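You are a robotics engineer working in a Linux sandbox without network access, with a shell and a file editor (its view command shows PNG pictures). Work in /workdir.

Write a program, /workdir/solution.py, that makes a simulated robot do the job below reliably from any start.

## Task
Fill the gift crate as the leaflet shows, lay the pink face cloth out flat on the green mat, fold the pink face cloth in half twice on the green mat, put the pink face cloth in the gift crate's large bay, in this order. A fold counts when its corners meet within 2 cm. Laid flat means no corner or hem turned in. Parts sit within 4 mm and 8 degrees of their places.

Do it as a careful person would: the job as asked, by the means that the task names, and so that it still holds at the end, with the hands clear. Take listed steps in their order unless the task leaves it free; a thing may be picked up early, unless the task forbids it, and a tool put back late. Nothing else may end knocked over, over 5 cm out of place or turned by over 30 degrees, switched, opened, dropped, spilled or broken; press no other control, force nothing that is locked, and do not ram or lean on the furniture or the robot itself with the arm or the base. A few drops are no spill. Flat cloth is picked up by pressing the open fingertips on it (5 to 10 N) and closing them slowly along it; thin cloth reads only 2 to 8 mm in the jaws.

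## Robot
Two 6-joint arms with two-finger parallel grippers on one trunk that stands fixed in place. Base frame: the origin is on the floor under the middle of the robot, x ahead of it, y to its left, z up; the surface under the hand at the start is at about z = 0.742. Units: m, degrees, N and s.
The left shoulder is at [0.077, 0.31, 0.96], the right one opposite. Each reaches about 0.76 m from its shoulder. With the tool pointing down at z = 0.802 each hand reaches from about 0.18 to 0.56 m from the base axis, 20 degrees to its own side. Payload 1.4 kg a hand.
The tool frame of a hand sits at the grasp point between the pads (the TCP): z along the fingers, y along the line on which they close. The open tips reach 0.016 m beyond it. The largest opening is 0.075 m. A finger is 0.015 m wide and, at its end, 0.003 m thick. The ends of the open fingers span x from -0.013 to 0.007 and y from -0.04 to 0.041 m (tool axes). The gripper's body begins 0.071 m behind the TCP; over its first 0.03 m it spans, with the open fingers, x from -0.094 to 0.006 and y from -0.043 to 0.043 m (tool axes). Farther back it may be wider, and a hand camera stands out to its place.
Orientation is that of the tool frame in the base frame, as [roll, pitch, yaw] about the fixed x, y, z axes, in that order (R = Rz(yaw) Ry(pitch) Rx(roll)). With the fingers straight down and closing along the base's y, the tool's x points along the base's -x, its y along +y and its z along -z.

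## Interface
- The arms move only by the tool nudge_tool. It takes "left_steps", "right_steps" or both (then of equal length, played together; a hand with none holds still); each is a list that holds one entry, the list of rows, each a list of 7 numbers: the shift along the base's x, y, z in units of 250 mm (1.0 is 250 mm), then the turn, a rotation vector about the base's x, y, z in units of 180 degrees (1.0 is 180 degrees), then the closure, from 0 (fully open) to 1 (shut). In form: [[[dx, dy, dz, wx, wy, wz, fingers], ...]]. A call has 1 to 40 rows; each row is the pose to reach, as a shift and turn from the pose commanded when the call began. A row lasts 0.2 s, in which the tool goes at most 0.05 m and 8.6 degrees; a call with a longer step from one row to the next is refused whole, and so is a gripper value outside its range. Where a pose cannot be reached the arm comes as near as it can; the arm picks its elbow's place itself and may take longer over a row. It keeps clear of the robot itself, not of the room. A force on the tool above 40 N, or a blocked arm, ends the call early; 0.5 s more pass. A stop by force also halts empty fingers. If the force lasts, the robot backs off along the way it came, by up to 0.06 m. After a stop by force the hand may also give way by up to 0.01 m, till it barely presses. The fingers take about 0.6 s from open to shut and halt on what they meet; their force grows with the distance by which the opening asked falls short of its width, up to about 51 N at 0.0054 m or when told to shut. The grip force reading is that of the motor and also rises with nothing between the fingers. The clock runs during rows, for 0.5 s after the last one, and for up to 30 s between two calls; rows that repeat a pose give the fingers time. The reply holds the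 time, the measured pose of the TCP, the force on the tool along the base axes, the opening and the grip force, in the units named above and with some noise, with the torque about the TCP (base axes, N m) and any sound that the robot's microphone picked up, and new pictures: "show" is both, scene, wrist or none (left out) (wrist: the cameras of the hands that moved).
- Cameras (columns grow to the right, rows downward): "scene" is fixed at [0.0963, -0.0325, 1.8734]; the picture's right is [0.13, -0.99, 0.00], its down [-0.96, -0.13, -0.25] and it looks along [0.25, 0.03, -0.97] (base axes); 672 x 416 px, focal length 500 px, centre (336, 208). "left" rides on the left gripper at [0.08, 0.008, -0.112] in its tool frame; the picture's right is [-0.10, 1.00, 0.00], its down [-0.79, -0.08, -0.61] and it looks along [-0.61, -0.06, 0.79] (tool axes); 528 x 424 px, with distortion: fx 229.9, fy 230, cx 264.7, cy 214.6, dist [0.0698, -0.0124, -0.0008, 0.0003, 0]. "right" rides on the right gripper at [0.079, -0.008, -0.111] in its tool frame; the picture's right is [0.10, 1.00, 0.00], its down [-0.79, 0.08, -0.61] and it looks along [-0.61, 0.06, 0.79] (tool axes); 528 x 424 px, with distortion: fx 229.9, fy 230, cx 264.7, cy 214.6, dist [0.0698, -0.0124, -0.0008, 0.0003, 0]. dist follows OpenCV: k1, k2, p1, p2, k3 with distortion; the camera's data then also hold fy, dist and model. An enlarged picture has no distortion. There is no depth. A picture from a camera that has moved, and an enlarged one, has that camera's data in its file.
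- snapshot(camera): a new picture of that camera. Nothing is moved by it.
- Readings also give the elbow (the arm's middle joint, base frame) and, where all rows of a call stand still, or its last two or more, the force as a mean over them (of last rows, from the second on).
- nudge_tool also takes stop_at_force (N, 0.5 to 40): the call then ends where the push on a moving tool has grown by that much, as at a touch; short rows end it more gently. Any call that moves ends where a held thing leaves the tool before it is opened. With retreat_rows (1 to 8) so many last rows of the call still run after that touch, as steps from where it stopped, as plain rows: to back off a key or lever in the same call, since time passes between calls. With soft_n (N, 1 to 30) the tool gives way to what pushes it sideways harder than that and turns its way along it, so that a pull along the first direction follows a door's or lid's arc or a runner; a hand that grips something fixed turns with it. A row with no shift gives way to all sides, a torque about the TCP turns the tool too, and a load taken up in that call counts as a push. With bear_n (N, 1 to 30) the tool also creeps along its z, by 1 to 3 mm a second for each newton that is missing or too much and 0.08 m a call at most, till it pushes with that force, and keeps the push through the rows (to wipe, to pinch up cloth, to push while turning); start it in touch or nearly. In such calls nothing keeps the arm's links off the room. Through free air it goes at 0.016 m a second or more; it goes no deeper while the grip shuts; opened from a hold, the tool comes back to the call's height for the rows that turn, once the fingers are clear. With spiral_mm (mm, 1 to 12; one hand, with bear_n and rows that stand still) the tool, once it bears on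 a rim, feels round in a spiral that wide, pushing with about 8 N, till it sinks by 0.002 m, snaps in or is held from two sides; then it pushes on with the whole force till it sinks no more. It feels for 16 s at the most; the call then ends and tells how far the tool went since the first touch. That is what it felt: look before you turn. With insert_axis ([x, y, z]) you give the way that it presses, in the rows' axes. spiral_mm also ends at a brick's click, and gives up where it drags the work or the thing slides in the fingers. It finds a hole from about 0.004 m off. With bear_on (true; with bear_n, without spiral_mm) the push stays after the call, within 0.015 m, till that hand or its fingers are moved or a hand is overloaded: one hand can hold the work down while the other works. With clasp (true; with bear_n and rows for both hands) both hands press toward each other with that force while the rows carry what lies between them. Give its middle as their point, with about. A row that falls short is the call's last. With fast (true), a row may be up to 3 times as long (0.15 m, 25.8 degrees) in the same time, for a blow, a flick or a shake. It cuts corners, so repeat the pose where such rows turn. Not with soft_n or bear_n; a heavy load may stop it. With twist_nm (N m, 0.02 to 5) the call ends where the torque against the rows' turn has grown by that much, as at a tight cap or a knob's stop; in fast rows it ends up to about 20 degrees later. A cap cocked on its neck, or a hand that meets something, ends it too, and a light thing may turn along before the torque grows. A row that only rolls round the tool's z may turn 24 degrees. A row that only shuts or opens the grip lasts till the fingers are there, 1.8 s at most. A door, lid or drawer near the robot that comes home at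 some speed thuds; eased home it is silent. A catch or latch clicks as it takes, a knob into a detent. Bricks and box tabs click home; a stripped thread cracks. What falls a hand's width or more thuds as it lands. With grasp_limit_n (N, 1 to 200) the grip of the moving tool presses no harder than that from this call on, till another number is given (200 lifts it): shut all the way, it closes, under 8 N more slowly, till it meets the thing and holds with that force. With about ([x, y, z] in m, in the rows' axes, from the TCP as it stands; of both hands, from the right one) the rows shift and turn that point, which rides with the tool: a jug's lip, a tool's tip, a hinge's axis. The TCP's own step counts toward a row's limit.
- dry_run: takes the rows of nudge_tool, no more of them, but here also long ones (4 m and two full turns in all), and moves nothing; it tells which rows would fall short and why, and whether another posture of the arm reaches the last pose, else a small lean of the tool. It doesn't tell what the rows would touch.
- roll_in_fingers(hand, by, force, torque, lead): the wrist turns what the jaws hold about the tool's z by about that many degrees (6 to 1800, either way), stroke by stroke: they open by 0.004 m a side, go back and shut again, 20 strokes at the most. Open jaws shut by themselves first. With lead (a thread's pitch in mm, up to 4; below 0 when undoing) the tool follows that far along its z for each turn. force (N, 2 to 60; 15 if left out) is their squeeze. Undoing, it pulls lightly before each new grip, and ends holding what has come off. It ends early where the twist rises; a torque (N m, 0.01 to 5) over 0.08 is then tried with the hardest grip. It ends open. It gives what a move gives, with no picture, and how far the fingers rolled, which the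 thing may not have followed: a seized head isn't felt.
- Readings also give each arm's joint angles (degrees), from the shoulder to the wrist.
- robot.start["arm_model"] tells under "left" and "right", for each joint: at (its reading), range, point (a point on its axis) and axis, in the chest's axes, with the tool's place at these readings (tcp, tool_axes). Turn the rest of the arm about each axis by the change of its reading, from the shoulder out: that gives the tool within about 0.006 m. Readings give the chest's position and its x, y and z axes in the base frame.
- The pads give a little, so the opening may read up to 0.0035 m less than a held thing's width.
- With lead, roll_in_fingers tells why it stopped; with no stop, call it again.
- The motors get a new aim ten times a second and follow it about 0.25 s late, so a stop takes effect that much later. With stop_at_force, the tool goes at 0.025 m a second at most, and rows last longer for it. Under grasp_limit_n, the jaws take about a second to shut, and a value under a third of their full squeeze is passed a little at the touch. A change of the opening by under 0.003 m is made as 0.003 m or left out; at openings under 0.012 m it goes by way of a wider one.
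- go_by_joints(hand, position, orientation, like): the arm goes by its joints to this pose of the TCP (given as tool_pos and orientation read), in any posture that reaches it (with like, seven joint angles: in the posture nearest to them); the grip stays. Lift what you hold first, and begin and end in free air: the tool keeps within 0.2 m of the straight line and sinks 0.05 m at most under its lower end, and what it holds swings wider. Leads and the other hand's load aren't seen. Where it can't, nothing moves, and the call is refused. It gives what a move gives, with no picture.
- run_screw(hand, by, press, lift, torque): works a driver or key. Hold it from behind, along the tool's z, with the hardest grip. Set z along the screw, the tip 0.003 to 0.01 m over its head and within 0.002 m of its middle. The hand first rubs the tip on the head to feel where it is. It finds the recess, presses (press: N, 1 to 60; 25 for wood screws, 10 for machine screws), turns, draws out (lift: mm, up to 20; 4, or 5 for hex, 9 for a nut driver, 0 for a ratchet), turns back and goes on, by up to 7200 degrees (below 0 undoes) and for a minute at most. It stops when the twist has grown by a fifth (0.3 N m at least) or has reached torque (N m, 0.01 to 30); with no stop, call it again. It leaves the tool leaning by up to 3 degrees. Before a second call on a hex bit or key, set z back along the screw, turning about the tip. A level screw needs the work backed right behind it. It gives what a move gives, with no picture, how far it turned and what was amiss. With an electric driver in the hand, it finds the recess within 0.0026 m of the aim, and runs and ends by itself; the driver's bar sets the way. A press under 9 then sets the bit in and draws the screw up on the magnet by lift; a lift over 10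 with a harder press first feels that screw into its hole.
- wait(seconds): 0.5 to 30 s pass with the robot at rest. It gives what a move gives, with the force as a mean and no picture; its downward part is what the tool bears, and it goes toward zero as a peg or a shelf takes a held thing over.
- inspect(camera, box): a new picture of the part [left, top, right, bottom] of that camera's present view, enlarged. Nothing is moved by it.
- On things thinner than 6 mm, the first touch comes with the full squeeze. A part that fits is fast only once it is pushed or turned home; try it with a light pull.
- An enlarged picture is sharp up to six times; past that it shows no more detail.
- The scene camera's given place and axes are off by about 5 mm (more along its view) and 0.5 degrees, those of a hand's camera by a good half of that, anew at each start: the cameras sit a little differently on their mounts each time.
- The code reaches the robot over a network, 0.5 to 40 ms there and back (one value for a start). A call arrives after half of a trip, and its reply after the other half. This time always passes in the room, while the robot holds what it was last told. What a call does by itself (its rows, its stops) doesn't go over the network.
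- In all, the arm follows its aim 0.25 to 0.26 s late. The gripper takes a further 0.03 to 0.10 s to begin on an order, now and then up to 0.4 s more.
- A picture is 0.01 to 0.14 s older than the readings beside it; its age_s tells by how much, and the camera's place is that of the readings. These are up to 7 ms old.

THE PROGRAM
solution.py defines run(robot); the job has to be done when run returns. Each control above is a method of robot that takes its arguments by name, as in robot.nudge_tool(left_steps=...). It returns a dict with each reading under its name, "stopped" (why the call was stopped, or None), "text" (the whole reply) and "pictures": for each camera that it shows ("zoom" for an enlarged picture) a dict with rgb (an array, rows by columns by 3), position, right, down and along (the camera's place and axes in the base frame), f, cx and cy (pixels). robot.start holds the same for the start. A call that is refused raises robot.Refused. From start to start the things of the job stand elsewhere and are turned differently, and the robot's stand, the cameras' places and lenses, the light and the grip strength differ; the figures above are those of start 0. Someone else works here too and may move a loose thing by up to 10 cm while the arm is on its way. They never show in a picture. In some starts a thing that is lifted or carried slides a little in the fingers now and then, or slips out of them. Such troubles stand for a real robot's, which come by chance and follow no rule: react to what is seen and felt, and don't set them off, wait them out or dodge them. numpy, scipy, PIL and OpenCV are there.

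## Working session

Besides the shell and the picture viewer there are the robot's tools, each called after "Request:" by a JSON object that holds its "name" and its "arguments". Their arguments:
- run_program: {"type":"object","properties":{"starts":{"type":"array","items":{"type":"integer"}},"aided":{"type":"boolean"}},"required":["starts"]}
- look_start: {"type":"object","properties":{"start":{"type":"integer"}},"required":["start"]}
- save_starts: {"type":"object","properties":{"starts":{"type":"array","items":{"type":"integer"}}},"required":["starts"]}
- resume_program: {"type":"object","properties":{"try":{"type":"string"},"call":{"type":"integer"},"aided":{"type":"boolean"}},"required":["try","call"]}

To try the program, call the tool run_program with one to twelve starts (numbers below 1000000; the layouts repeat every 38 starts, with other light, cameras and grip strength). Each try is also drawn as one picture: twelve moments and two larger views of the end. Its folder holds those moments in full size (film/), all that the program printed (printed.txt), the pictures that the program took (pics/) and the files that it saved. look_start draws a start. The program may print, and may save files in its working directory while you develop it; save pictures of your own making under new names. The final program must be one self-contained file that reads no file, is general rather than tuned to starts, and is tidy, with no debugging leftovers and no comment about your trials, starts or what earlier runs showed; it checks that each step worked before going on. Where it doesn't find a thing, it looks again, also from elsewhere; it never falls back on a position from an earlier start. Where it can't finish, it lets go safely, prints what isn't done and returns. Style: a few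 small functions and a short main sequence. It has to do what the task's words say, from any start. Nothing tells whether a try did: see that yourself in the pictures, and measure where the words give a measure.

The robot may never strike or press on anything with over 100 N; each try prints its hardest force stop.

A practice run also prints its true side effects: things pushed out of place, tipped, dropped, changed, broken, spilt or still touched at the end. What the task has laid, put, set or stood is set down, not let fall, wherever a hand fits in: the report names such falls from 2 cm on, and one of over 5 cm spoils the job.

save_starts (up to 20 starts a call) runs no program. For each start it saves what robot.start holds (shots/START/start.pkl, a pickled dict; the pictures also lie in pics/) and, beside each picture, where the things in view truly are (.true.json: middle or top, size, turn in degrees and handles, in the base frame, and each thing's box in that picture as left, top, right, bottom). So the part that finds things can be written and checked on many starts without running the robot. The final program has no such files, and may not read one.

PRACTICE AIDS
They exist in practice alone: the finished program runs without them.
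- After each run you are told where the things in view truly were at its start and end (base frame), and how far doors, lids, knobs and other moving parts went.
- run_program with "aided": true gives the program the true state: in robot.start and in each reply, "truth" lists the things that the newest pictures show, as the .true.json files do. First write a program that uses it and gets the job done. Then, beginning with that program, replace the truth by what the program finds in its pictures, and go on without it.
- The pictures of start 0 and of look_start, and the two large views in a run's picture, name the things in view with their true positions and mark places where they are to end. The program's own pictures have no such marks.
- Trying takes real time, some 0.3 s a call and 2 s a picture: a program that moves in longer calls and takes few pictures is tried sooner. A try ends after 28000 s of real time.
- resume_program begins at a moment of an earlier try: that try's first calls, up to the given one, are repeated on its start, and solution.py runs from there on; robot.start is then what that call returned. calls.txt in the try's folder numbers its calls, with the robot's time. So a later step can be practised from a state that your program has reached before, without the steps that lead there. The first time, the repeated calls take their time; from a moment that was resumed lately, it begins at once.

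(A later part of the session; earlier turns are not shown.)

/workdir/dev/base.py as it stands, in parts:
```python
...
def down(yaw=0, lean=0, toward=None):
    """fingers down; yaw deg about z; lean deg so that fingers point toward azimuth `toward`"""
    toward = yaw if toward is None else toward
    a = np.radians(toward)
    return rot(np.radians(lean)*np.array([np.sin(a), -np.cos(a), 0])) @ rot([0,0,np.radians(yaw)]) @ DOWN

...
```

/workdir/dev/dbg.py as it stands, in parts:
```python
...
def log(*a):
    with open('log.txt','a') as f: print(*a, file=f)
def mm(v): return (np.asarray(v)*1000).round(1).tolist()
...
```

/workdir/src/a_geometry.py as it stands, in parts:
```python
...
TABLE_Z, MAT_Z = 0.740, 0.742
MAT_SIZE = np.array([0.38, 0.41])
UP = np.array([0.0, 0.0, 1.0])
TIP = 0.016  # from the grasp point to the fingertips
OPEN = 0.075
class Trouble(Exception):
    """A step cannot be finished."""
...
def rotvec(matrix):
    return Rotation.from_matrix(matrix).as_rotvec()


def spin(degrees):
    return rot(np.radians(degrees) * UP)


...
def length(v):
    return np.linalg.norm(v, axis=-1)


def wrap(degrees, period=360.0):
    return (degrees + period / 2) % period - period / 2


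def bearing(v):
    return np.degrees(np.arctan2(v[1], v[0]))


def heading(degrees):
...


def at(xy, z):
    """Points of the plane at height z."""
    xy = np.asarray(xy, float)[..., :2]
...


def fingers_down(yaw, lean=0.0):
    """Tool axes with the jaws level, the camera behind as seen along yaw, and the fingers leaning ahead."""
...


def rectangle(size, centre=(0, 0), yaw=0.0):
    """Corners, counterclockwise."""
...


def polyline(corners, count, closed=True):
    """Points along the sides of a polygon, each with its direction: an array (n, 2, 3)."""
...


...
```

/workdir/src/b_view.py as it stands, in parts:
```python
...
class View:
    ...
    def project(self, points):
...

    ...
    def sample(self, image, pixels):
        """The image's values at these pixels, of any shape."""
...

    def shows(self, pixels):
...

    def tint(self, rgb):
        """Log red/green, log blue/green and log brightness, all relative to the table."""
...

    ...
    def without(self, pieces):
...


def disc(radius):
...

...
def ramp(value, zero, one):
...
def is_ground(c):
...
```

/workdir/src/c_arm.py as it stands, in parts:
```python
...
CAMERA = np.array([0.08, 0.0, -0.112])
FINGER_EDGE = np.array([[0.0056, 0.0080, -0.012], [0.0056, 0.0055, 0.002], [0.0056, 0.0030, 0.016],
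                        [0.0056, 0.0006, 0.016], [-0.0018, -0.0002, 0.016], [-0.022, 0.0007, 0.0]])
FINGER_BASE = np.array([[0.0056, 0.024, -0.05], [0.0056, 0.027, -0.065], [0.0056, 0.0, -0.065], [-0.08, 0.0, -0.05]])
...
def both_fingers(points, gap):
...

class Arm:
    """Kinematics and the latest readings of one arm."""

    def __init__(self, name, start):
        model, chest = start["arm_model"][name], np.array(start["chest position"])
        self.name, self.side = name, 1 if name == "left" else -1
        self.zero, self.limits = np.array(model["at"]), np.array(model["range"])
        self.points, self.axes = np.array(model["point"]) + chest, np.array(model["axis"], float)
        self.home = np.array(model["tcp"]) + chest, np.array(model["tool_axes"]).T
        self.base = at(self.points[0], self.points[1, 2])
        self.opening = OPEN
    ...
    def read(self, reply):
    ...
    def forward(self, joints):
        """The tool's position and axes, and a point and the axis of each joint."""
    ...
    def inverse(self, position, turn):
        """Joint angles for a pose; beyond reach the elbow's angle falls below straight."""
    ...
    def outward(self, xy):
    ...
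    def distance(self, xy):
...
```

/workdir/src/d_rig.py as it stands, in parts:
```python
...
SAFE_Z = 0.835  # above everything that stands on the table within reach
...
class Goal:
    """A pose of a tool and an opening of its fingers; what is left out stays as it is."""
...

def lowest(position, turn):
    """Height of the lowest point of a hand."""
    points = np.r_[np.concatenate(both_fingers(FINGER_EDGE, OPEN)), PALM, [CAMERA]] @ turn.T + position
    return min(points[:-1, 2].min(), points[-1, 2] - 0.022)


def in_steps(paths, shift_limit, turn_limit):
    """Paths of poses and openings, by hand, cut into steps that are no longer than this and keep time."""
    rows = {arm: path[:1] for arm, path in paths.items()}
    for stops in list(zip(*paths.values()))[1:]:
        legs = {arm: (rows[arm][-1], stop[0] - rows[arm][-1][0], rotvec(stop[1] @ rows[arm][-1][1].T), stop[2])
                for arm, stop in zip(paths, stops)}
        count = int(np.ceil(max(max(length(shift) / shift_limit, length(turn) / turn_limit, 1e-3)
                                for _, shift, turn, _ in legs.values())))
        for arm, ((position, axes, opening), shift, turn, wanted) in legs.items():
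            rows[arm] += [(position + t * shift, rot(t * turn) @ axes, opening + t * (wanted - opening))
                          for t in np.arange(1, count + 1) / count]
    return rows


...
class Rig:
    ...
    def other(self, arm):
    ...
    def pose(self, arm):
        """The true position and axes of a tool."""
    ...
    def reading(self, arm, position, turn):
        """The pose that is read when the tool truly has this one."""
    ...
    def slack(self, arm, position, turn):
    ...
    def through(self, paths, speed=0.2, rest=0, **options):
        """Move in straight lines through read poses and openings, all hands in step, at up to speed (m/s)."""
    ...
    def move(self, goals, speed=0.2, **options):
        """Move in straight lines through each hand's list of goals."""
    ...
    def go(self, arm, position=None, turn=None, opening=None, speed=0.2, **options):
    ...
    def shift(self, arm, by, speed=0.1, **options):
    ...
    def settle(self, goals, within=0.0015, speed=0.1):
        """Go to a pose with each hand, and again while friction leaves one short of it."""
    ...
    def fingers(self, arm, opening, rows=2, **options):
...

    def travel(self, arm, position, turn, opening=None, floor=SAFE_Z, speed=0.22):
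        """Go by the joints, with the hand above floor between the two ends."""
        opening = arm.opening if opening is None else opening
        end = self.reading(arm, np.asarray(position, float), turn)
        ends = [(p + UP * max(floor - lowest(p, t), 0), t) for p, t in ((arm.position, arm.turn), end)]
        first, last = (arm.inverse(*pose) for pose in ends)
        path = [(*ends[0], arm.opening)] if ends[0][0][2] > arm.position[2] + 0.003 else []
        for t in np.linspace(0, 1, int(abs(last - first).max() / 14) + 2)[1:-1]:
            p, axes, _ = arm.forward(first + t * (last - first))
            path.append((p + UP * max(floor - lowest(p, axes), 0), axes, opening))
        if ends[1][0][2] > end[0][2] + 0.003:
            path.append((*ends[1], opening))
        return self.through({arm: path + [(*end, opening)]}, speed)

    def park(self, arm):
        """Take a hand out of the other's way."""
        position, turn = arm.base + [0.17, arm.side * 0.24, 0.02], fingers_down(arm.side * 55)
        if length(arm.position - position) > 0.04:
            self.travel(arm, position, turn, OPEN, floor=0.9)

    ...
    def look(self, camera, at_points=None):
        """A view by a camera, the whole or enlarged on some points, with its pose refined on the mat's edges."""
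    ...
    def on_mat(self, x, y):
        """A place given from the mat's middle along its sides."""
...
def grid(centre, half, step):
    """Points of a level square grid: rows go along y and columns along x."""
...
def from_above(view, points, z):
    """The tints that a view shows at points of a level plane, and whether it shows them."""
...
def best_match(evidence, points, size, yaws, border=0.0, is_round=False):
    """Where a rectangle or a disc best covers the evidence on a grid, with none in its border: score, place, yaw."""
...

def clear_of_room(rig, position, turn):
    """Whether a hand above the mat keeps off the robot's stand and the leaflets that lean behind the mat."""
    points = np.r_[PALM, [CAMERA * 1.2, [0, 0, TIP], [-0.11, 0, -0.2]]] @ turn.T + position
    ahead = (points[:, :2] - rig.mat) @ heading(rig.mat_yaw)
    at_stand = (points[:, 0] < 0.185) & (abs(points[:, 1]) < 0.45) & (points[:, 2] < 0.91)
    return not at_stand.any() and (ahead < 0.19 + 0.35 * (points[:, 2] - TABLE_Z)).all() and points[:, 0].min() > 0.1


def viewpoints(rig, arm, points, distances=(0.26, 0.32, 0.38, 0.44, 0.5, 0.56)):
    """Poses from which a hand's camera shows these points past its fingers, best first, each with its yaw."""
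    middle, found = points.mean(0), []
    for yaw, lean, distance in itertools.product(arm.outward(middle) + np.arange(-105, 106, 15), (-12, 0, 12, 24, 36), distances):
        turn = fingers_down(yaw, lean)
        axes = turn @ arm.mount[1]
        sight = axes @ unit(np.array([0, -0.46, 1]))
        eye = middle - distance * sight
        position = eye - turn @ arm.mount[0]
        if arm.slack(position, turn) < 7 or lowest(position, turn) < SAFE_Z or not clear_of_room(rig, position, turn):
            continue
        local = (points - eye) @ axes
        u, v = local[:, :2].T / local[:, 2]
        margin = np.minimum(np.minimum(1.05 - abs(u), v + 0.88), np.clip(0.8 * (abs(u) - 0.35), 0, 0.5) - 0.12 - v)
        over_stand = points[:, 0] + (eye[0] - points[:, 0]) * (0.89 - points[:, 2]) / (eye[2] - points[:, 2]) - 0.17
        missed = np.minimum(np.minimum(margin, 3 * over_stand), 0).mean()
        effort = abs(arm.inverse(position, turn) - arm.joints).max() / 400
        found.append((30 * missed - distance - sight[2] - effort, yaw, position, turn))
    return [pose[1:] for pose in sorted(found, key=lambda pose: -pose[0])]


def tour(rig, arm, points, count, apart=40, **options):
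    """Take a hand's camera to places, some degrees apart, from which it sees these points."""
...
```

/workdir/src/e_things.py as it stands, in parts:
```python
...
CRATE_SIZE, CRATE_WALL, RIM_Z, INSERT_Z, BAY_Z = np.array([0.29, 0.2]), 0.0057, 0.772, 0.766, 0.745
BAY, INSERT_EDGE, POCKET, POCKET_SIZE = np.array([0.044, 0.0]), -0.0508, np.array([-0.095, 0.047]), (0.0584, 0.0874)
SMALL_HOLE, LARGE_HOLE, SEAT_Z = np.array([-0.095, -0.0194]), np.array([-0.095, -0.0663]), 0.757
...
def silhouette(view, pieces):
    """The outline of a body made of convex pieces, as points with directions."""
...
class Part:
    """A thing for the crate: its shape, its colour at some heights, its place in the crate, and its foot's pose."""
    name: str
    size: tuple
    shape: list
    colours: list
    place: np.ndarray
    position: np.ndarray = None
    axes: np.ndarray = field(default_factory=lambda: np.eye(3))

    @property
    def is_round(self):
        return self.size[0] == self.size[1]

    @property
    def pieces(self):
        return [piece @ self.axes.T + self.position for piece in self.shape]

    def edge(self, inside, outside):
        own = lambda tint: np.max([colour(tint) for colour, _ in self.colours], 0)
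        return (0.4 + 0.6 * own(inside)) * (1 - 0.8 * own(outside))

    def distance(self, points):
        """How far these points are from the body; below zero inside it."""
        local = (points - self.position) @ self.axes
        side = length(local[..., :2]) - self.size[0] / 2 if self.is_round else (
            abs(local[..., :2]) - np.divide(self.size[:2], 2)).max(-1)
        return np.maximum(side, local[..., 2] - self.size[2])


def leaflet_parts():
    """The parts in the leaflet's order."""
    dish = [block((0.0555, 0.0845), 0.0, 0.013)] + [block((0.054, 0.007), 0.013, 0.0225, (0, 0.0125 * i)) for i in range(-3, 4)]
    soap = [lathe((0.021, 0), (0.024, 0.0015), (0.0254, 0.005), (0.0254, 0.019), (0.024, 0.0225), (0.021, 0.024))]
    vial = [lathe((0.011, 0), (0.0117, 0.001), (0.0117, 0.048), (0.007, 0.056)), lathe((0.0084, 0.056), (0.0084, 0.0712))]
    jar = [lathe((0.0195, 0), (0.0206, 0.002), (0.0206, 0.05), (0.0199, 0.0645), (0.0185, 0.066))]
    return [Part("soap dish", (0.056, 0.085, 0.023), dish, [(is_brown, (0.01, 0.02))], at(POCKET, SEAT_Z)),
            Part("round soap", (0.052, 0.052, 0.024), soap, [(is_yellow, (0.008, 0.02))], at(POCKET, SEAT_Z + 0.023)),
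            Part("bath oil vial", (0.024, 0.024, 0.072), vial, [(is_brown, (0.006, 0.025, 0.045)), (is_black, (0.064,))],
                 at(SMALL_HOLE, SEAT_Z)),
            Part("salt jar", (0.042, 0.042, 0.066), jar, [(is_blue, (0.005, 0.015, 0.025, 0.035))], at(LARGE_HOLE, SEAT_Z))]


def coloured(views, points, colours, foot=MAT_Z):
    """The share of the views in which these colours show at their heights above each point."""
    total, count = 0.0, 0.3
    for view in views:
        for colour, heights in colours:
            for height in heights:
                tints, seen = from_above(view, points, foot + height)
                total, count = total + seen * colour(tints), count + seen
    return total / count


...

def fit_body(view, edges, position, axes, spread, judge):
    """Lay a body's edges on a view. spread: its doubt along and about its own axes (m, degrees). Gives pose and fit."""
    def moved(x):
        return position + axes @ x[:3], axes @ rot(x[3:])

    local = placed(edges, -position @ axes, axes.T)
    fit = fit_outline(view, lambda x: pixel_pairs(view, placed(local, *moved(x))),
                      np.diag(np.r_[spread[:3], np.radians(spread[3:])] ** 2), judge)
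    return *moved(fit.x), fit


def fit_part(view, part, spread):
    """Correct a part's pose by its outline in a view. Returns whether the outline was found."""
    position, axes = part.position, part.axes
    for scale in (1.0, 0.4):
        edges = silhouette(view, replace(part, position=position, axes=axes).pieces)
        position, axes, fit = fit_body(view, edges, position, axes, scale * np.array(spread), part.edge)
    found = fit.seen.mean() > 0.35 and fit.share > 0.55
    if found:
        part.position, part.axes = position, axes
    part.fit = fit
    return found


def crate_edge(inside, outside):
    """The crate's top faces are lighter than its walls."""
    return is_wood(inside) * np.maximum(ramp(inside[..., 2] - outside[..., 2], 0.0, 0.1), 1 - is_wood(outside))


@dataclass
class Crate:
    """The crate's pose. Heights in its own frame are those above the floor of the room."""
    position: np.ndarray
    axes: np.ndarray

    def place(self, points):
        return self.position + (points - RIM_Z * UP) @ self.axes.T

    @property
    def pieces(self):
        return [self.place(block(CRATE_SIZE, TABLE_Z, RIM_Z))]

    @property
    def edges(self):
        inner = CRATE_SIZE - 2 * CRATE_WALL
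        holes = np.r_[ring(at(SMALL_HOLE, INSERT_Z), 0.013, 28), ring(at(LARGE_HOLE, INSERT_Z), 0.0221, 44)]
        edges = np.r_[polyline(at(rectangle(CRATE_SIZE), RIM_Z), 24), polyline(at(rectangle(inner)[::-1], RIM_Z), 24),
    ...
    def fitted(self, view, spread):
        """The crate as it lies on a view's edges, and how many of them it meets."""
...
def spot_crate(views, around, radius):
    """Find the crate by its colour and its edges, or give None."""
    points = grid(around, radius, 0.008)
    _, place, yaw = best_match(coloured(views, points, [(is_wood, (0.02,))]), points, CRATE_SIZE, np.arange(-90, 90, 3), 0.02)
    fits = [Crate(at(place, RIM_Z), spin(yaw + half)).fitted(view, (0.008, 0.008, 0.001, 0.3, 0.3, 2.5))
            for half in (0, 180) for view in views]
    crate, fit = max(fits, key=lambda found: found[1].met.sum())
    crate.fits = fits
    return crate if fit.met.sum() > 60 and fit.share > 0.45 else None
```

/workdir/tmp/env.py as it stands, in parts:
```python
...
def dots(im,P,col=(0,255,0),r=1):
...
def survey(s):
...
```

```bash
cd /workdir
python3 - <<'E'
s=open('src/c_arm.py').read()
s=s.replace('''

class Arm:''','''

def hand_points(position, turn, opening=OPEN):
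    """Points on a hand at this pose, and how far the hand reaches round each."""
    corners = np.r_[FINGER_EDGE[[4, 2, 0]], FINGER_BASE[[1, 3]], FINGER_EDGE[5:]]
    finger = np.r_[corners, polyline(corners, 3)[:, 0]]
    points = np.r_[np.linspace(CAMERA, [0.115, 0, -0.16], 3), np.linspace([-0.044, 0, -0.11], [-0.044, 0, -0.24], 3),
                   np.concatenate(both_fingers(finger, opening)), [[0.042, 0, -0.09]],
                   polyline(at(rectangle((0.1, 0.09), (-0.044, 0)), -0.07), 5)[:, 0]]
    return position + points @ turn.T, np.r_[[0.022] * 3, [0.04] * 3, np.zeros(len(points) - 6)]


class Arm:''',1)
open('src/c_arm.py','w').write(s)
s=open('src/d_rig.py').read()
a=s.index('def lowest'); b=s.index('def in_steps')
s=s[:a]+'''def lowest(position, turn):
    """Height of the lowest point of a hand."""
    points, radii = hand_points(position, turn)
    return (points[:, 2] - radii).min()


def off_stand(position, turn, opening=OPEN):
    """How far a hand at this read pose keeps from the plate that the arms stand on."""
    points, radii = hand_points(position, turn, opening)
    beyond = np.stack([points[:, 0] - 0.162, abs(points[:, 1]) - 0.45, points[:, 2] - 0.855], 1)
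    return (length(np.maximum(beyond, 0)) + np.minimum(beyond.max(1), 0) - radii).min()


'''+s[b:]
a=s.index('    def travel('); b=s.index('    def park(')
s=s[:a]+'''    def off_leaflets(self, points):
        """How far these points keep from where leaflets may lean behind the mat."""
        return 0.195 + 0.35 * (points[..., 2] - TABLE_Z) - (points[..., :2] - self.mat) @ heading(self.mat_yaw)

    def in_the_clear(self, arm, position, turn, floor):
        """A read pose raised above floor, and the same drawn back from the leaflets."""
        raised = position + UP * max(floor - lowest(position, turn), 0)
        for _ in range(15):
            raised = raised + UP * 0.01 * (off_stand(raised, turn) < 0.012)
        points, radii = hand_points(raised, turn)
        back = 0 if self.mat is None else max((radii - self.off_leaflets(points)).max(), 0)
        return raised, raised - back * at(heading(arm.outward(position)), 0)

    def travel(self, arm, position, turn, opening=None, floor=SAFE_Z, speed=0.22):
        """Go by the joints, with the hand above floor and clear of the leaflets between the two ends."""
        opening = arm.opening if opening is None else opening
        end = self.reading(arm, np.asarray(position, float), turn)
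        out, back = self.in_the_clear(arm, arm.position, arm.turn, floor), self.in_the_clear(arm, *end, floor)
        first, last = arm.inverse(out[1], arm.turn), arm.inverse(back[1], end[1])
        path = [(p, arm.turn, arm.opening) for p in out]
        for t in np.linspace(0, 1, int(abs(last - first).max() / 14) + 2)[1:-1]:
            p, axes, _ = arm.forward(first + t * (last - first))
            path.append((self.in_the_clear(arm, p, axes, floor)[1], axes, opening))
        path += [(p, end[1], opening) for p in (back[1], back[0], end[0])]
        before = [arm.position] + [p for p, _, _ in path]
        path = [stop for stop, p in zip(path[:-1], before) if length(stop[0] - p) > 0.003] + path[-1:]
        return self.through({arm: path}, speed)

'''+s[b:]
a=s.index('def clear_of_room'); b=s.index('def viewpoints')
s=s[:a]+'''def clear_of_room(rig, position, turn):
    """Whether a hand keeps above the things on the table, and off the robot's stand and the leaflets."""
    points, radii = hand_points(position, turn)
    return (lowest(position, turn) > SAFE_Z and off_stand(position, turn) > 0.025 and points[:, 0].min() > 0.1
            and (rig.off_leaflets(points) > radii).all())


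'''+s[b:]
s=s.replace("if arm.slack(position, turn) < 7 or lowest(position, turn) < SAFE_Z or not clear_of_room","if arm.slack(position, turn) < 7 or not clear_of_room")
open('src/d_rig.py','w').write(s)

s=open('src/e_things.py').read()
s=s.replace('''    colours: list
    place: np.ndarray
''','''    colours: list
    grip: float
    place: np.ndarray
''')
s=s.replace('''    """A thing for the crate: its shape, its colour at some heights, its place in the crate, and its foot's pose."""''','''    """A thing for the crate: its shape, its colours by height, the height to grip it, its place, and its foot's pose."""''')
a=s.index('    return [Part("soap dish"'); b=s.index('def coloured')
s=s[:a]+'''    return [Part("soap dish", (0.056, 0.085, 0.023), dish, [(is_brown, (0.01, 0.02))], 0.0165, at(POCKET, SEAT_Z)),
            Part("round soap", (0.052, 0.052, 0.024), soap, [(is_yellow, (0.008, 0.02))], 0.014, at(POCKET, SEAT_Z + 0.023)),
            Part("bath oil vial", (0.024, 0.024, 0.072), vial, [(is_brown, (0.006, 0.025, 0.045)), (is_black, (0.064,))],
                 0.036, at(SMALL_HOLE, SEAT_Z)),
            Part("salt jar", (0.042, 0.042, 0.066), jar, [(is_blue, (0.005, 0.015, 0.025, 0.035))], 0.04,
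                 at(LARGE_HOLE, SEAT_Z))]


'''+s[b:]
a=s.index('def coloured'); b=s.index('def fit_body')
s=s[:a]+'''def coloured(views, points, colours, foot=MAT_Z):
    """The share of the views in which these colours show at their heights above each point."""
    sights = [(colour, *from_above(view, points, foot + height))
              for view in views for colour, heights in colours for height in heights]
    return (sum(seen * colour(tints) for colour, tints, seen in sights)
            / (sum(seen for _, _, seen in sights) + 0.2 * len(sights)))


'''+s[b:]
a=s.index('def fit_part'); b=s.index('def crate_edge')
s=s[:a]+'''def fit_part(view, part, spread):
    """A part as it lies on its outline in a view, and the fit."""
    for scale in (1.0, 0.4):
        position, axes, fit = fit_body(view, silhouette(view, part.pieces), part.position, part.axes,
                                       scale * np.array(spread), part.edge)
        part = replace(part, position=position, axes=axes)
    return part, fit


def is_shown(view, part, fit):
    """Whether a fitted part has both its outline and its colour in a view."""
    pixels = view.project(part.position + np.mgrid[-3:4, -3:4, 0:8].reshape(3, -1).T * part.size / [9, 9, 7] @ part.axes.T)
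    own = part.colour(view.tint(view.sample(view.rgb, pixels)))[view.shows(pixels)]
    return fit.seen.mean() > 0.3 and fit.share > 0.5 and len(own) > 40 and (own.mean() > 0.1 or fit.share > 0.75)


def spot(part, views, around, radius):
    """Find a standing part by its colours and its outline. Returns whether it was found."""
    points = grid(around, radius, 0.004)
    evidence = coloured(views, points, part.colours)
    for _ in range(3):
        score, place, yaw = best_match(evidence, points, part.size[:2], [0] if part.is_round else np.arange(-90, 90, 7.5),
                                       0.016, part.is_round)
        guess = replace(part, position=at(place, TABLE_Z + 0.001), axes=spin(yaw))
        fits = [(view, *fit_part(view, guess, (0.007, 0.007, 0.001, 0.3, 0.3, 6))) for view in views]
        shown = [(fit.met.mean(), found) for view, found, fit in fits if is_shown(view, found, fit)]
        if score > 0.12 and len(shown) >= 0.5 * max(sum(fit.seen.mean() > 0.7 for _, _, fit in fits), 1):
            part.position = np.median([found.position for _, found in shown], 0)
            part.axes = max(shown, key=lambda pair: pair[0])[1].axes
            return True
        evidence[length(points - place) < 0.03] = 0
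    return False


'''+s[b:]
s=s.replace('''    def edge(self, inside, outside):
        own = lambda tint: np.max([colour(tint) for colour, _ in self.colours], 0)
        return (0.4 + 0.6 * own(inside)) * (1 - 0.8 * own(outside))
''','''    def colour(self, tint):
        return np.max([colour(tint) for colour, _ in self.colours], 0)

    def edge(self, inside, outside):
        return (0.5 + 0.5 * self.colour(inside)) * (1 - 0.8 * self.colour(outside))
''')
s=s.replace("    crate.fits = fits\n","")
open('src/e_things.py','w').write(s)
E
cat > tmp/t1.py <<'E'
exec(open('/workdir/tmp/env.py').read())
import time
for s in (4,8,11,13,27,29,33,6):
    rig,V,T,off=survey(s)
    views=[v for c,v,j in V if c!='right']; out=f'{s}'
    for p in leaflet_parts():
        t0=time.time(); ok=spot(p,views,rig.on_mat(0.1,0.15),0.45); t=T.get(p.name)
        if not ok: out+=f' | {p.name} NOT FOUND'; continue
        out+=f" | {mm(p.position[:2]-t['centre'][:2]-off)} {time.time()-t0:.1f}s"+('' if p.is_round else f" {wrap(bearing(p.axes[:,0])-t['yaw']-90,180):.0f}")
        views=[v.without(p.pieces) for v in views]
    print(out)
for T_,z,o,lim in ((fingers_down(-90),.78,.056,.218),(fingers_down(-90),.82,.056,.21),(fingers_down(-90),.78,0,.208),(fingers_down(0),.78,0,.203),(fingers_down(-105),.78,.056,.239),(fingers_down(0),.76,.05,.207),(fingers_down(0,10),.76,.05,.281),(fingers_down(0,20),.76,.05,.326),(fingers_down(0,30),.76,.05,.359),(fingers_down(0,-10),.76,.05,.181)):
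    print(round(1000*off_stand(np.array([lim,-.3,z]),T_,o)),end=' ')
E
python3 tmp/t1.py
```

```text
4 | [0.2, -0.3] 0.4s 0 | [-0.2, 1.9] 0.2s | [0.2, 0.9] 0.2s | [1.9, -0.0] 0.2s
8 | [-0.1, 0.8] 0.4s 0 | [-2.9, 1.2] 0.2s | [-0.0, -0.1] 0.2s | [-0.2, 0.2] 0.3s
11 | [0.5, 0.1] 0.3s 1 | [1.1, 1.0] 0.2s | [1.5, 0.6] 0.2s | [0.7, 1.0] 0.3s
13 | [0.8, -1.2] 0.4s -1 | [0.2, -0.1] 0.2s | [1.1, 0.2] 0.3s | [0.2, 0.2] 0.2s
27 | [0.5, 0.5] 0.4s -0 | [1.0, 1.2] 0.2s | [0.6, 0.4] 0.2s | [1.5, 0.6] 0.3s
29 | [3.1, -1.9] 0.4s 0 | [-1.0, 1.1] 0.2s | [0.3, 0.5] 0.2s | [0.5, 0.2] 0.2s
33 | [-0.1, 0.5] 0.3s 0 | [0.8, 1.0] 0.2s | [0.6, -0.5] 0.2s | [0.1, 0.9] 0.3s
6 | [-0.5, 0.6] 0.4s -0 | [-0.0, 1.3] 0.2s | [-0.2, 0.4] 0.2s | [0.0, 0.7] 0.2s
1 4 1 15 14 -5 -1 -6 -5 1 
```

```bash
cd /workdir && sed -i 's/\[\[0.042, 0, -0.09\]\],/[[0.042, 0, -0.07]],/; s/polyline(at(rectangle((0.1, 0.09), (-0.044, 0)), -0.07), 5)\[:, 0\]\]/PALM[::2], polyline(PALM[[0, 4, 6, 2]], 4)[:, 0]]/' src/c_arm.py && cat > src/f_bench.py <<'E'


# ---------------------------------------------------------------- what is known of the table

STANDING, HELD = (0.007, 0.007, 0.0015, 0.7, 0.7, 5), (0.002, 0.002, 0.0015, 2, 2, 2)


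class Bench:
    """The crate, the parts, and the free room that the latest pictures show between other things."""

    def __init__(self, rig):
        self.rig, self.parts, self.crate = rig, leaflet_parts(), None
        self.seated, self.maps = [], []

    def others(self, part):
        return [other for other in self.parts if other is not part and other.position is not None]

    def apart_from(self, view, part):
        """A view without the other parts that may hide this one."""
        far = np.inf if part is None or part.position is None else length(part.position - view.position) + 0.03
        return view.without([piece for other in self.others(part) for piece in other.pieces
                             if length(other.position - view.position) < far and not (
                                 other in self.seated and part is not None and part.place[2] > other.place[2])])

    def note_room(self, view):
        """Keep how far each pixel is from anything that is neither table, mat, hand nor part."""
        view = self.apart_from(view, None)
        ground = np.uint8(is_ground(view.tint(cv2.GaussianBlur(view.rgb, (0, 0), 1.0))) > 0.3)
        ground = cv2.morphologyEx(ground | view.hidden, cv2.MORPH_OPEN, disc(view.f / 60))
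        self.maps = self.maps[-9:] + [(replace(view, rgb=ground), cv2.distanceTransform(ground, cv2.DIST_L2, 3))]

    def room(self, points, part):
        """How far these points are at least from everything but this part."""
        seen = np.full(points.shape[:-1], -1.0)
        for view, distances in self.maps:
            pixels, depth = view.project(points), (points - view.position) @ view.axes[:, 2]
            seen = np.where(view.shows(pixels), np.maximum(seen, view.sample(distances, pixels) * depth / view.f), seen)
        high = np.minimum(points[..., 2] - SAFE_Z + 0.01, self.rig.off_leaflets(points))
        room = np.maximum(np.where(seen < 0, 0.012, seen), high)
        return np.min([room] + [other.distance(points) for other in self.others(part)], 0)

    def survey(self, wanted, attempt=0):
        """Look round for these parts, by the fixed camera and the left hand, then also by the right hand."""
        rig, views = self.rig, []
        lane = at([rig.on_mat(x, y) for x in (-0.15, 0.05, 0.3) for y in (0.15, 0.36)] + [rig.on_mat(-0.1, 0)], MAT_Z)
        middle = at([rig.on_mat(x, y) for x in (-0.17, 0.15) for y in (0.15, -0.2, -0.42)], MAT_Z)
        for arm, points, count in ((rig.left, lane, 4), (rig.right, middle, 3)):
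            rig.park(rig.other(arm))
            views += [rig.look(arm.name) for _ in tour(rig, arm, points, count, apart=35 + 10 * attempt)]
        views.append(rig.look("scene", np.r_[lane, middle]))
        for part in wanted:
            part.position = None
        for part in wanted:
            spot(part, [self.apart_from(view, part) for view in views], rig.on_mat(0.05, 0.05), 0.48)
        self.crate = spot_crate([self.apart_from(view, None) for view in views[-4:]], rig.on_mat(0, -0.2), 0.5) or self.crate
        for view in views:
            self.note_room(view)

    def refit(self, view, part, spread=STANDING):
        """Correct a part's pose by a view. Returns whether it is there."""
        view = self.apart_from(view, part)
        found, fit = fit_part(view, part, spread)
        part.fit = fit
        if is_shown(view, found, fit):
            part.position, part.axes = found.position, found.axes
            return True
        return False

    def refit_crate(self, view, shift=0.004):
        """Correct the crate's pose by a view, and with it that of the parts in it. Returns whether it is there."""
        level = Crate(self.crate.position, spin(bearing(self.crate.axes[:, 0])))
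        crate, fit = level.fitted(self.apart_from(view, None), (shift, shift, 0.002, 0.7, 0.7, 300 * shift))
        self.fit = fit
        if fit.met.sum() < 30 or fit.share < 0.5:
            return False
        self.crate = crate
        for part in self.seated:
            part.position, part.axes = crate.place(part.place), crate.axes
        return True
E
cat > src/g_parts.py <<'E'


# ---------------------------------------------------------------- filling the crate

PAD = np.array([-0.002, 0.0, 0.008])  # the middle of the finger pads, in tool axes


@dataclass
class Grasp:
    """A tool's pose in a part's frame, and the opening with which it comes and goes."""
    offset: np.ndarray
    turn: np.ndarray
    opening: float

    def on(self, position, axes):
        return position + axes @ self.offset, axes @ self.turn


@dataclass
class Plan:
    """How a hand takes a part, where it stands it, and how much room (m) that leaves."""
    score: float
    arm: Arm
    grasp: Grasp
    position: np.ndarray
    axes: np.ndarray


def grasps(part, leans):
    """Ways to take a standing part, each with its cost."""
    yaws = np.arange(0, 360, 15) if part.is_round else np.add.outer([90, -90], [0, -12, 12, -22, 22]).ravel()
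    for yaw, lean, spare in itertools.product(yaws, leans, (0.024, 0.013)):
        askew = 0 if part.is_round else abs(abs(yaw) - 90)
        if askew == 0 or (lean > 25 and spare > 0.02):
            turn = fingers_down(yaw, lean)
            yield (1e-4 * lean + 2e-4 * askew + 0.2 * (0.024 - spare),
                   Grasp(part.grip * UP - turn @ PAD, turn, min(part.size[0] + spare, OPEN)))


def ease(bench, arm, part, grasp, position, axes):
    """The room (m) that a hand has for this grasp of a part at this pose, less a toll for nearing the joints' limits."""
    tool, turn = grasp.on(position, axes)
    if arm.slack(tool, turn) < -8:
        return -1.0
    read = bench.rig.reading(arm, tool, turn)
    slack = min(arm.slack(*read), arm.slack(read[0] + 0.04 * UP, read[1]))
    points, radii = hand_points(tool, turn, grasp.opening)
    room = (bench.room(points + np.multiply.outer([0, 0.02, 0.045], UP)[:, None], part) - radii).min()
    room = min(room, (points[:, 2] - radii).min() - TABLE_Z + 0.012, off_stand(*read, grasp.opening) + 0.01, 0.018)
    return room - 0.0007 * max(9 - slack, 0) - 0.004 * max(-slack, 0)


def best_plan(bench, arm, part, leans, position, yaws):
    """The easiest way for a hand to take a part and stand it at a position, turned to one of these yaws."""
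    best, known = Plan(-1.0, arm, None, position, None), {}
    for cost, grasp in sorted(grasps(part, leans), key=lambda pair: pair[0]):
        if 0.018 - cost <= best.score:
            break
        taking = ease(bench, arm, part, grasp, part.position, spin(bearing(part.axes[:, 0])))
        for axes in map(spin, yaws if taking - cost > best.score else []):
            key = (np.rint(1000 * axes @ grasp.turn).astype(int).tobytes(), grasp.opening)
            if key not in known:
                known[key] = ease(bench, arm, part, grasp, position, axes)
            score = min(taking, known[key]) - cost + 0.01 * (taking + known[key] - 0.036)
            if score > best.score:
                best = Plan(score, arm, grasp, position, axes)
    return best


def crate_plan(bench, part):
    """How the right hand puts a part in its place."""
    yaws = bearing(bench.crate.axes[:, 0]) + np.arange(0, 360, 15 if part.is_round else 180)
    return best_plan(bench, bench.rig.right, part, [0], bench.crate.place(part.place), yaws)


def relay_places(bench, part):
    """Level, free places that both hands reach, the roomiest first."""
    rig = bench.rig
    points = grid(np.array([0.4, 0.0]), 0.3, 0.015).reshape(-1, 2)
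    beyond = (abs((points - rig.mat) @ spin(rig.mat_yaw)[:2, :2]) - MAT_SIZE / 2).max(-1)
    points = at(points, np.where(beyond < 0, MAT_Z, TABLE_Z))
    right, left = (length(points[:, :2] - arm.base[:2]) for arm in (rig.right, rig.left))
    score = (np.minimum(bench.room(points + 0.004 * UP, part), max(part.size[:2]) / 2 + 0.03)
             - 0.15 * np.maximum(left - 0.45, 0) - np.maximum(right - 0.45, 0) - 0.5 * np.maximum(0.25 - points[:, 0], 0)
             - (abs(beyond) < max(part.size[:2]) / 2 + 0.004) - 0.001 * (left + right))
    places = []
    for i in np.argsort(-score)[:150]:
        if all(length(points[i] - place) > 0.04 for place in places):
            places.append(points[i])
    return places[:4]


def relay_plan(bench, part):
    """How the left hand brings a part to where the right hand can take it."""
    plans = []
    for place in relay_places(bench, part):
        yaws = bearing(part.axes[:, 0]) + np.arange(0, 360, 15)
        if not part.is_round:
            grasp = [grasp for _, grasp in grasps(part, [0])][::2]
            eases = np.array([max(ease(bench, bench.rig.right, part, one, place, spin(yaw)) for one in grasp) for yaw in yaws])
            yaws = yaws[eases > eases.max() - 0.003]
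        plans.append(best_plan(bench, bench.rig.left, part, (0, 10, 20, 30, 38, 45, 51, 56), place, yaws))
        if plans[-1].score > 0.008:
            break
    return max(plans, key=lambda plan: plan.score)


def lower(rig, arm, depth, force=5):
    """Go straight down till the hand meets something. Returns how much of the depth is left."""
    end = arm.position - depth * UP
    for limit in (force, 2 * force):
        start = arm.position[2]
        stopped = rig.shift(arm, end - arm.position, stop_at_force=limit)
        if not stopped or arm.position[2] - end[2] < 0.004 or start - arm.position[2] < 0.001:
            break
    return arm.position[2] - end[2]


def holds(arm, part):
    return abs(arm.gap - part.size[0] + 0.002) < 0.006


def let_go(rig, arm, opening, rise):
    rig.fingers(arm, opening, rows=3)
    rig.shift(arm, rise * UP)


def take(bench, part, plan):
    """Pick a part up. Returns how it sits in the hand, or None if it has been moved."""
    rig, arm, grasp = bench.rig, plan.arm, plan.grasp
    tool, turn = grasp.on(part.position, spin(bearing(part.axes[:, 0])))
    rise, expected = part.size[2] - part.grip + 0.04, part.position
    rig.park(rig.other(arm))
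    rig.travel(arm, tool + rise * UP, turn, grasp.opening)
    view = rig.look(arm.name)
    note(rig, 'hover', view, part)
    if not bench.refit(view, part) or length(part.position - expected) > 0.015:
        part.position = None
        spot(part, [bench.apart_from(view, part)], expected, 0.13)
        return None
    tool, turn = grasp.on(part.position, spin(bearing(part.axes[:, 0]) if not part.is_round else bearing((turn @ grasp.turn.T)[:, 0])))
    rig.settle({arm: Goal(tool + (rise - 0.025) * UP, turn)}, 0.002)
    rig.go(arm, tool, turn, stop_at_force=8)
    short = rig.pose(arm)[0][2] - tool[2]
    if short > 0.004:
        short = lower(rig, arm, short, 8)
    note(rig, 'down %s' % mm(rig.pose(arm)[0] - tool), view, part)
    if short < 0.007:
        rig.fingers(arm, 0, rows=4)
    if not holds(arm, part) or arm.opening > 0:
        let_go(rig, arm, grasp.opening, rise)
        return None
    tool, turn = rig.pose(arm)
    part.position = part.position + turn[:, 1] * ((tool - part.position - part.grip * UP) @ turn[:, 1])
    if not part.is_round:
        part.axes = spin(wrap(bearing(turn[:, 1]) - bearing(part.axes[:, 0]), 180)) @ part.axes
    return Grasp(part.axes.T @ (tool - part.position), part.axes.T @ turn, grasp.opening)


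def look_at_held(bench, arm, part, grasp):
    """See how a part sits in the hand now. Returns the view and the grasp as it is."""
    view = bench.rig.look(arm.name)
    if not holds(arm, part):
        raise Trouble(f"the {part.name} slipped out of the fingers")
    tool, turn = bench.rig.pose(arm)
    part.axes = turn @ grasp.turn.T
    part.position = tool - part.axes @ grasp.offset
    spread = np.array(HELD) * [1, 1, 1, 1, 1, 0.01 if part.is_round else 1]
    ok = bench.refit(view, part, spread) or bench.refit(view, part, 3 * spread)
    new = Grasp(part.axes.T @ (tool - part.position), part.axes.T @ turn, grasp.opening)
    note(bench.rig, f'held {ok} {mm(new.offset - grasp.offset)} {np.degrees(rotvec(new.turn @ grasp.turn.T)).round(1)}', view, part)
    return view, new


def carry(bench, arm, part, grasp, position, axes):
    """Take a held part over everything on the table to this pose."""
    tool, turn = grasp.on(position, axes)
    hang = position[2] - lowest(tool, turn)
    bench.rig.travel(arm, tool, turn, floor=SAFE_Z - min(hang, 0), speed=0.18)


def stand(bench, part, plan, grasp):
    """Set a held part down on the table."""
    rig, arm = bench.rig, plan.arm
    axes = spin(bearing((plan.axes @ plan.grasp.turn @ grasp.turn.T)[:, 0]))
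    carry(bench, arm, part, grasp, plan.position + 0.03 * UP, axes)
    _, grasp = look_at_held(bench, arm, part, grasp)
    rig.settle({arm: Goal(*grasp.on(plan.position + 0.01 * UP, axes))}, 0.002)
    left = lower(rig, arm, 0.015)
    tool, turn = rig.pose(arm)
    part.axes = spin(bearing((turn @ grasp.turn.T)[:, 0]))
    part.position = at(tool - part.axes @ grasp.offset, plan.position[2])
    note(rig, f'stood left {left:.4f}', None, part)
    let_go(rig, arm, grasp.opening, part.size[2] - part.grip + 0.03)


def aim(bench, arm, part, grasp, half_turns):
    """Look at a held part over its place. Returns the grasp, the axes the part should have and its way to its place."""
    view, grasp = look_at_held(bench, arm, part, grasp)
    if not (bench.refit_crate(view) or bench.refit_crate(view, 0.02)):
        raise Trouble("the crate is not where it was")
    axes = bench.crate.axes @ spin(half_turns)
    way = bench.crate.place(part.place) - part.position
    note(bench.rig, f' aim {mm(way)} {np.degrees(rotvec(axes @ part.axes.T)).round(1)} crate {bench.fit.met.sum()} {bench.fit.share:.2f} z {bench.crate.position[2]:.4f}', None, None)
    return grasp, axes, way


def insert(bench, part, plan, grasp):
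    """Lower a held part into its place in the crate, correcting by sight on the way down."""
    rig, arm = bench.rig, plan.arm
    yaw = bearing((plan.axes @ plan.grasp.turn @ grasp.turn.T)[:, 0]) - bearing(bench.crate.axes[:, 0])
    yaw = yaw if part.is_round else 180 * round(yaw / 180)
    depth = max(INSERT_Z - part.place[2], 0)
    carry(bench, arm, part, grasp, bench.crate.place(part.place) + (depth + 0.035) * UP, bench.crate.axes @ spin(yaw))
    heights = [0.018, 0.009, 0.005, 0.004, 0.003]
    for attempt in range(4):
        for height in heights:
            grasp, axes, way = aim(bench, arm, part, grasp, yaw)
            if -way[2] < depth + 0.007 and length(way[:2]) < (0.0007 if depth else 0.0015):
                break
            rig.settle({arm: Goal(*grasp.on(part.position + way + (depth + height) * UP, axes))}, 0.0006)
        else:
            grasp, axes, way = aim(bench, arm, part, grasp, yaw)
        rig.through({arm: [(arm.position + way - 0.003 * UP, arm.turn, 0)]}, stop_at_force=5)
        grasp, axes, way = aim(bench, arm, part, grasp, yaw)
        if -way[2] > 0.003:
            way[2] = 0.003 - lower(rig, arm, 0.003 - way[2], 6)
        note(rig, f' in? {way[2]:.4f} f {arm.force}', None, None)
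        if -way[2] < 0.0045:
            break
        rig.shift(arm, 0.008 * UP)
        heights = [0.005, 0.004, 0.003]
    let_go(rig, arm, min(grasp.opening, part.size[0] + 0.01), part.size[2] - part.grip + 0.03)


def is_seated(bench, arm, part):
    """Whether the hand's camera shows a part in its place."""
    view = bench.rig.look(arm.name)
    bench.refit_crate(view)
    there = bench.refit(view, part, (0.003, 0.003, 0.003, 3, 3, 0.01 if part.is_round else 3))
    miss = part.position - bench.crate.place(part.place)
    turn = np.degrees(rotvec(bench.crate.axes.T @ part.axes))
    tilt = np.degrees(np.arccos(min(part.axes[:, 2] @ bench.crate.axes[:, 2], 1)))
    askew = 0 if part.is_round else abs(wrap(bearing(part.axes[:, 0]) - bearing(bench.crate.axes[:, 0]), 180))
    note(bench.rig, f'seated? {there} {mm(miss)} tilt {tilt:.1f} askew {askew:.1f}', view, part)
    return there and length(miss[:2]) < 0.003 and miss[2] < 0.005 and max(tilt, askew) < 6


def make_room_at_crate(bench):
    """Where the crate stands too close to the robot for the hand to fit in between, ease it a little farther off."""
    rig, arm, moved = bench.rig, bench.rig.right, 0.0
    for _ in range(3):
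        turn = bench.crate.axes @ fingers_down(-90)
        lack = 0.006 - off_stand(*rig.reading(arm, bench.crate.place(at(POCKET, 0.78)), turn), 0.068)
        if lack < 0.002 or moved > 0.033:
            return
        before, ahead = bench.crate.position, bench.crate.axes[:, 0]
        start = bench.crate.place(np.array([0.112, 0, 0.757 + TIP]))
        rig.park(rig.left)
        rig.travel(arm, start + 0.03 * UP, bench.crate.axes @ fingers_down(0), 0.05)
        if not bench.refit_crate(rig.look(arm.name), 0.01):
            return
        push = min(lack + 0.004, 0.038 - moved)
        start = bench.crate.place(np.array([0.112, 0, 0.757 + TIP]))
        rig.go(arm, start, stop_at_force=10)
        rig.go(arm, start + (0.016 + push) * ahead, stop_at_force=15)
        rig.move({arm: [Goal(start + push * ahead), Goal(start + push * ahead + 0.06 * UP - 0.05 * ahead)]}, 0.1)
        bench.crate.position = before + push * ahead
        ok = bench.refit_crate(rig.look(arm.name), 0.01)
        moved += (bench.crate.position - before) @ ahead
        note(rig, f'crate lack {lack:.4f} moved {moved:.4f} {ok}', None, None)


def put_in_crate(bench, part):
    """One step on a part's way: to where the right hand reaches it, or from there into its place."""
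    plan = crate_plan(bench, part)
    direct = plan.score > 0.004 or (plan.score > -0.01 and bench.rig.right.distance(part.position) < 0.47)
    if not direct:
        plan = relay_plan(bench, part)
    note(bench.rig, f'PLAN {part.name} {plan.arm.name} {plan.score:.4f} at {mm(plan.position)} ' + (plan.grasp and f'yaw {bearing(-(part.axes @ plan.grasp.turn)[:, 0]):.0f}->{bearing(-(plan.axes @ plan.grasp.turn)[:, 0]):.0f} lean {np.degrees(np.arccos(-plan.grasp.turn[2, 2])):.0f} gap {plan.grasp.opening}' or ''), None, None)
    if plan.grasp is None:
        raise Trouble(f"the {part.name} is out of reach")
    grasp = take(bench, part, plan)
    if grasp and direct:
        insert(bench, part, plan, grasp)
        if is_seated(bench, plan.arm, part):
            bench.seated.append(part)
    elif grasp:
        stand(bench, part, plan, grasp)


def fill_crate(bench):
    bench.survey(bench.parts)
    make_room_at_crate(bench)
    for part in bench.parts:
        for attempt in range(6):
            if part.position is None:
                bench.survey([other for other in bench.parts if other not in bench.seated], attempt)
            elif part not in bench.seated:
                put_in_crate(bench, part)
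        if part not in bench.seated:
            raise Trouble(f"the {part.name} is not in its place")
E
cat >> dev/dbg.py <<'E'
def note(rig,text,view=None,part=None):
    r=rig.robot; out=f'{r.n:3d} {r.clock:5.0f} {text}'
    t=part and isinstance(r,Spy) and r.T.get(part.name)
    if t and part.position is not None and view is not None:
        off=rig.mat-np.array(r.T['green mat']['top'][:2]); out+=f" err {mm(part.position+part.axes[:,2]*part.size[2]/2-np.array(t['centre'])-np.r_[off,0])} tilt {t['tilt']}"
    if part is not None and hasattr(part,'fit'): out+=f' fit {part.fit.seen.mean():.1f}/{part.fit.share:.2f}'
    log(out)
    if view is not None and getattr(rig,'last_saved',None)!=id(view):
        rig.last_saved=id(view); im=np.ascontiguousarray(view.rgb[:,:,::-1]).astype(np.uint8)
        if part is not None and part.position is not None:
            for p in view.project(silhouette(view,part.pieces)[::2,0]):
                if abs(p).max()<5000: cv2.circle(im,tuple(np.rint(p*16).astype(int)),10,(0,255,0),-1,cv2.LINE_AA,4)
        cv2.imwrite(f'v{r.n:03d}_{text.split()[0].strip("?")}.jpg',im)
E
cat > tmp/t7.py <<'E'
exec(open('/workdir/tmp/env.py').read())
import time
ims=[]
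for s in (4,8,11,13,27,29,33,6):
    rig,V,T,off=survey(s); b=Bench(rig); views=[v for c,v,j in V]
    for p in b.parts: spot(p,[b.apart_from(v,p) for v in views],rig.on_mat(0.05,0.05),0.48)
    b.crate=spot_crate(views[-4:],rig.on_mat(0,-0.2),0.5)
    if b.crate.position[0]<0.33: b.crate.position[0]=0.335
    for v in views: b.note_room(v)
    G=grid(np.array([0.48,0.05]),0.45,0.004); R=[b.room(at(G,z),None) for z in (0.746,0.79,0.85)]
    im=np.stack([(ramp(r,0,0.04)*255).astype(np.uint8).T[::-1,::-1] for r in R],-1); im=cv2.resize(im,None,fx=2,fy=2)
    px=lambda p:np.stack([(0.5-p[...,1])/0.002,(0.93-p[...,0])/0.002],-1)
    print(s)
    for p in b.parts:
        t0=time.time(); pl=relay_plan(b,p)
        if pl.grasp is None: print('  none',p.name); continue
        d=lambda pl,p:f'{pl.score*1000:.0f} yaw {bearing(-(p.axes @ pl.grasp.turn)[:, 0]):.0f}->{bearing(-(pl.axes @ pl.grasp.turn)[:, 0]):.0f} lean {np.degrees(np.arccos(-pl.grasp.turn[2, 2])):.0f} gap {pl.grasp.opening:.3f}'
        out=f'  {p.name[-4:]} L {d(pl,p)} at {pl.position[:2].round(2)}'
        dots(im,px(hand_points(*pl.grasp.on(p.position,p.axes),pl.grasp.opening)[0]),(0,0,255),1); dots(im,px(pl.position),(0,160,0),4)
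        p.position,p.axes=pl.position,pl.axes; pl=crate_plan(b,p); print(out,'| R',pl.grasp and d(pl,p),f'{time.time()-t0:.1f}s')
        p.position,p.axes=b.crate.place(p.place),b.crate.axes; b.seated.append(p)
    ims.append(im)
montage(ims,4,'tmp/a.png')
E
python3 tmp/t7.py
```

```text
Traceback (most recent call last):
  File "/workdir/tmp/t7.py", line 8, in <module>
    if b.crate.position[0]<0.33: b.crate.position[0]=0.335
       ^^^^^^^^^^^^^^^^
AttributeError: 'NoneType' object has no attribute 'position'
```

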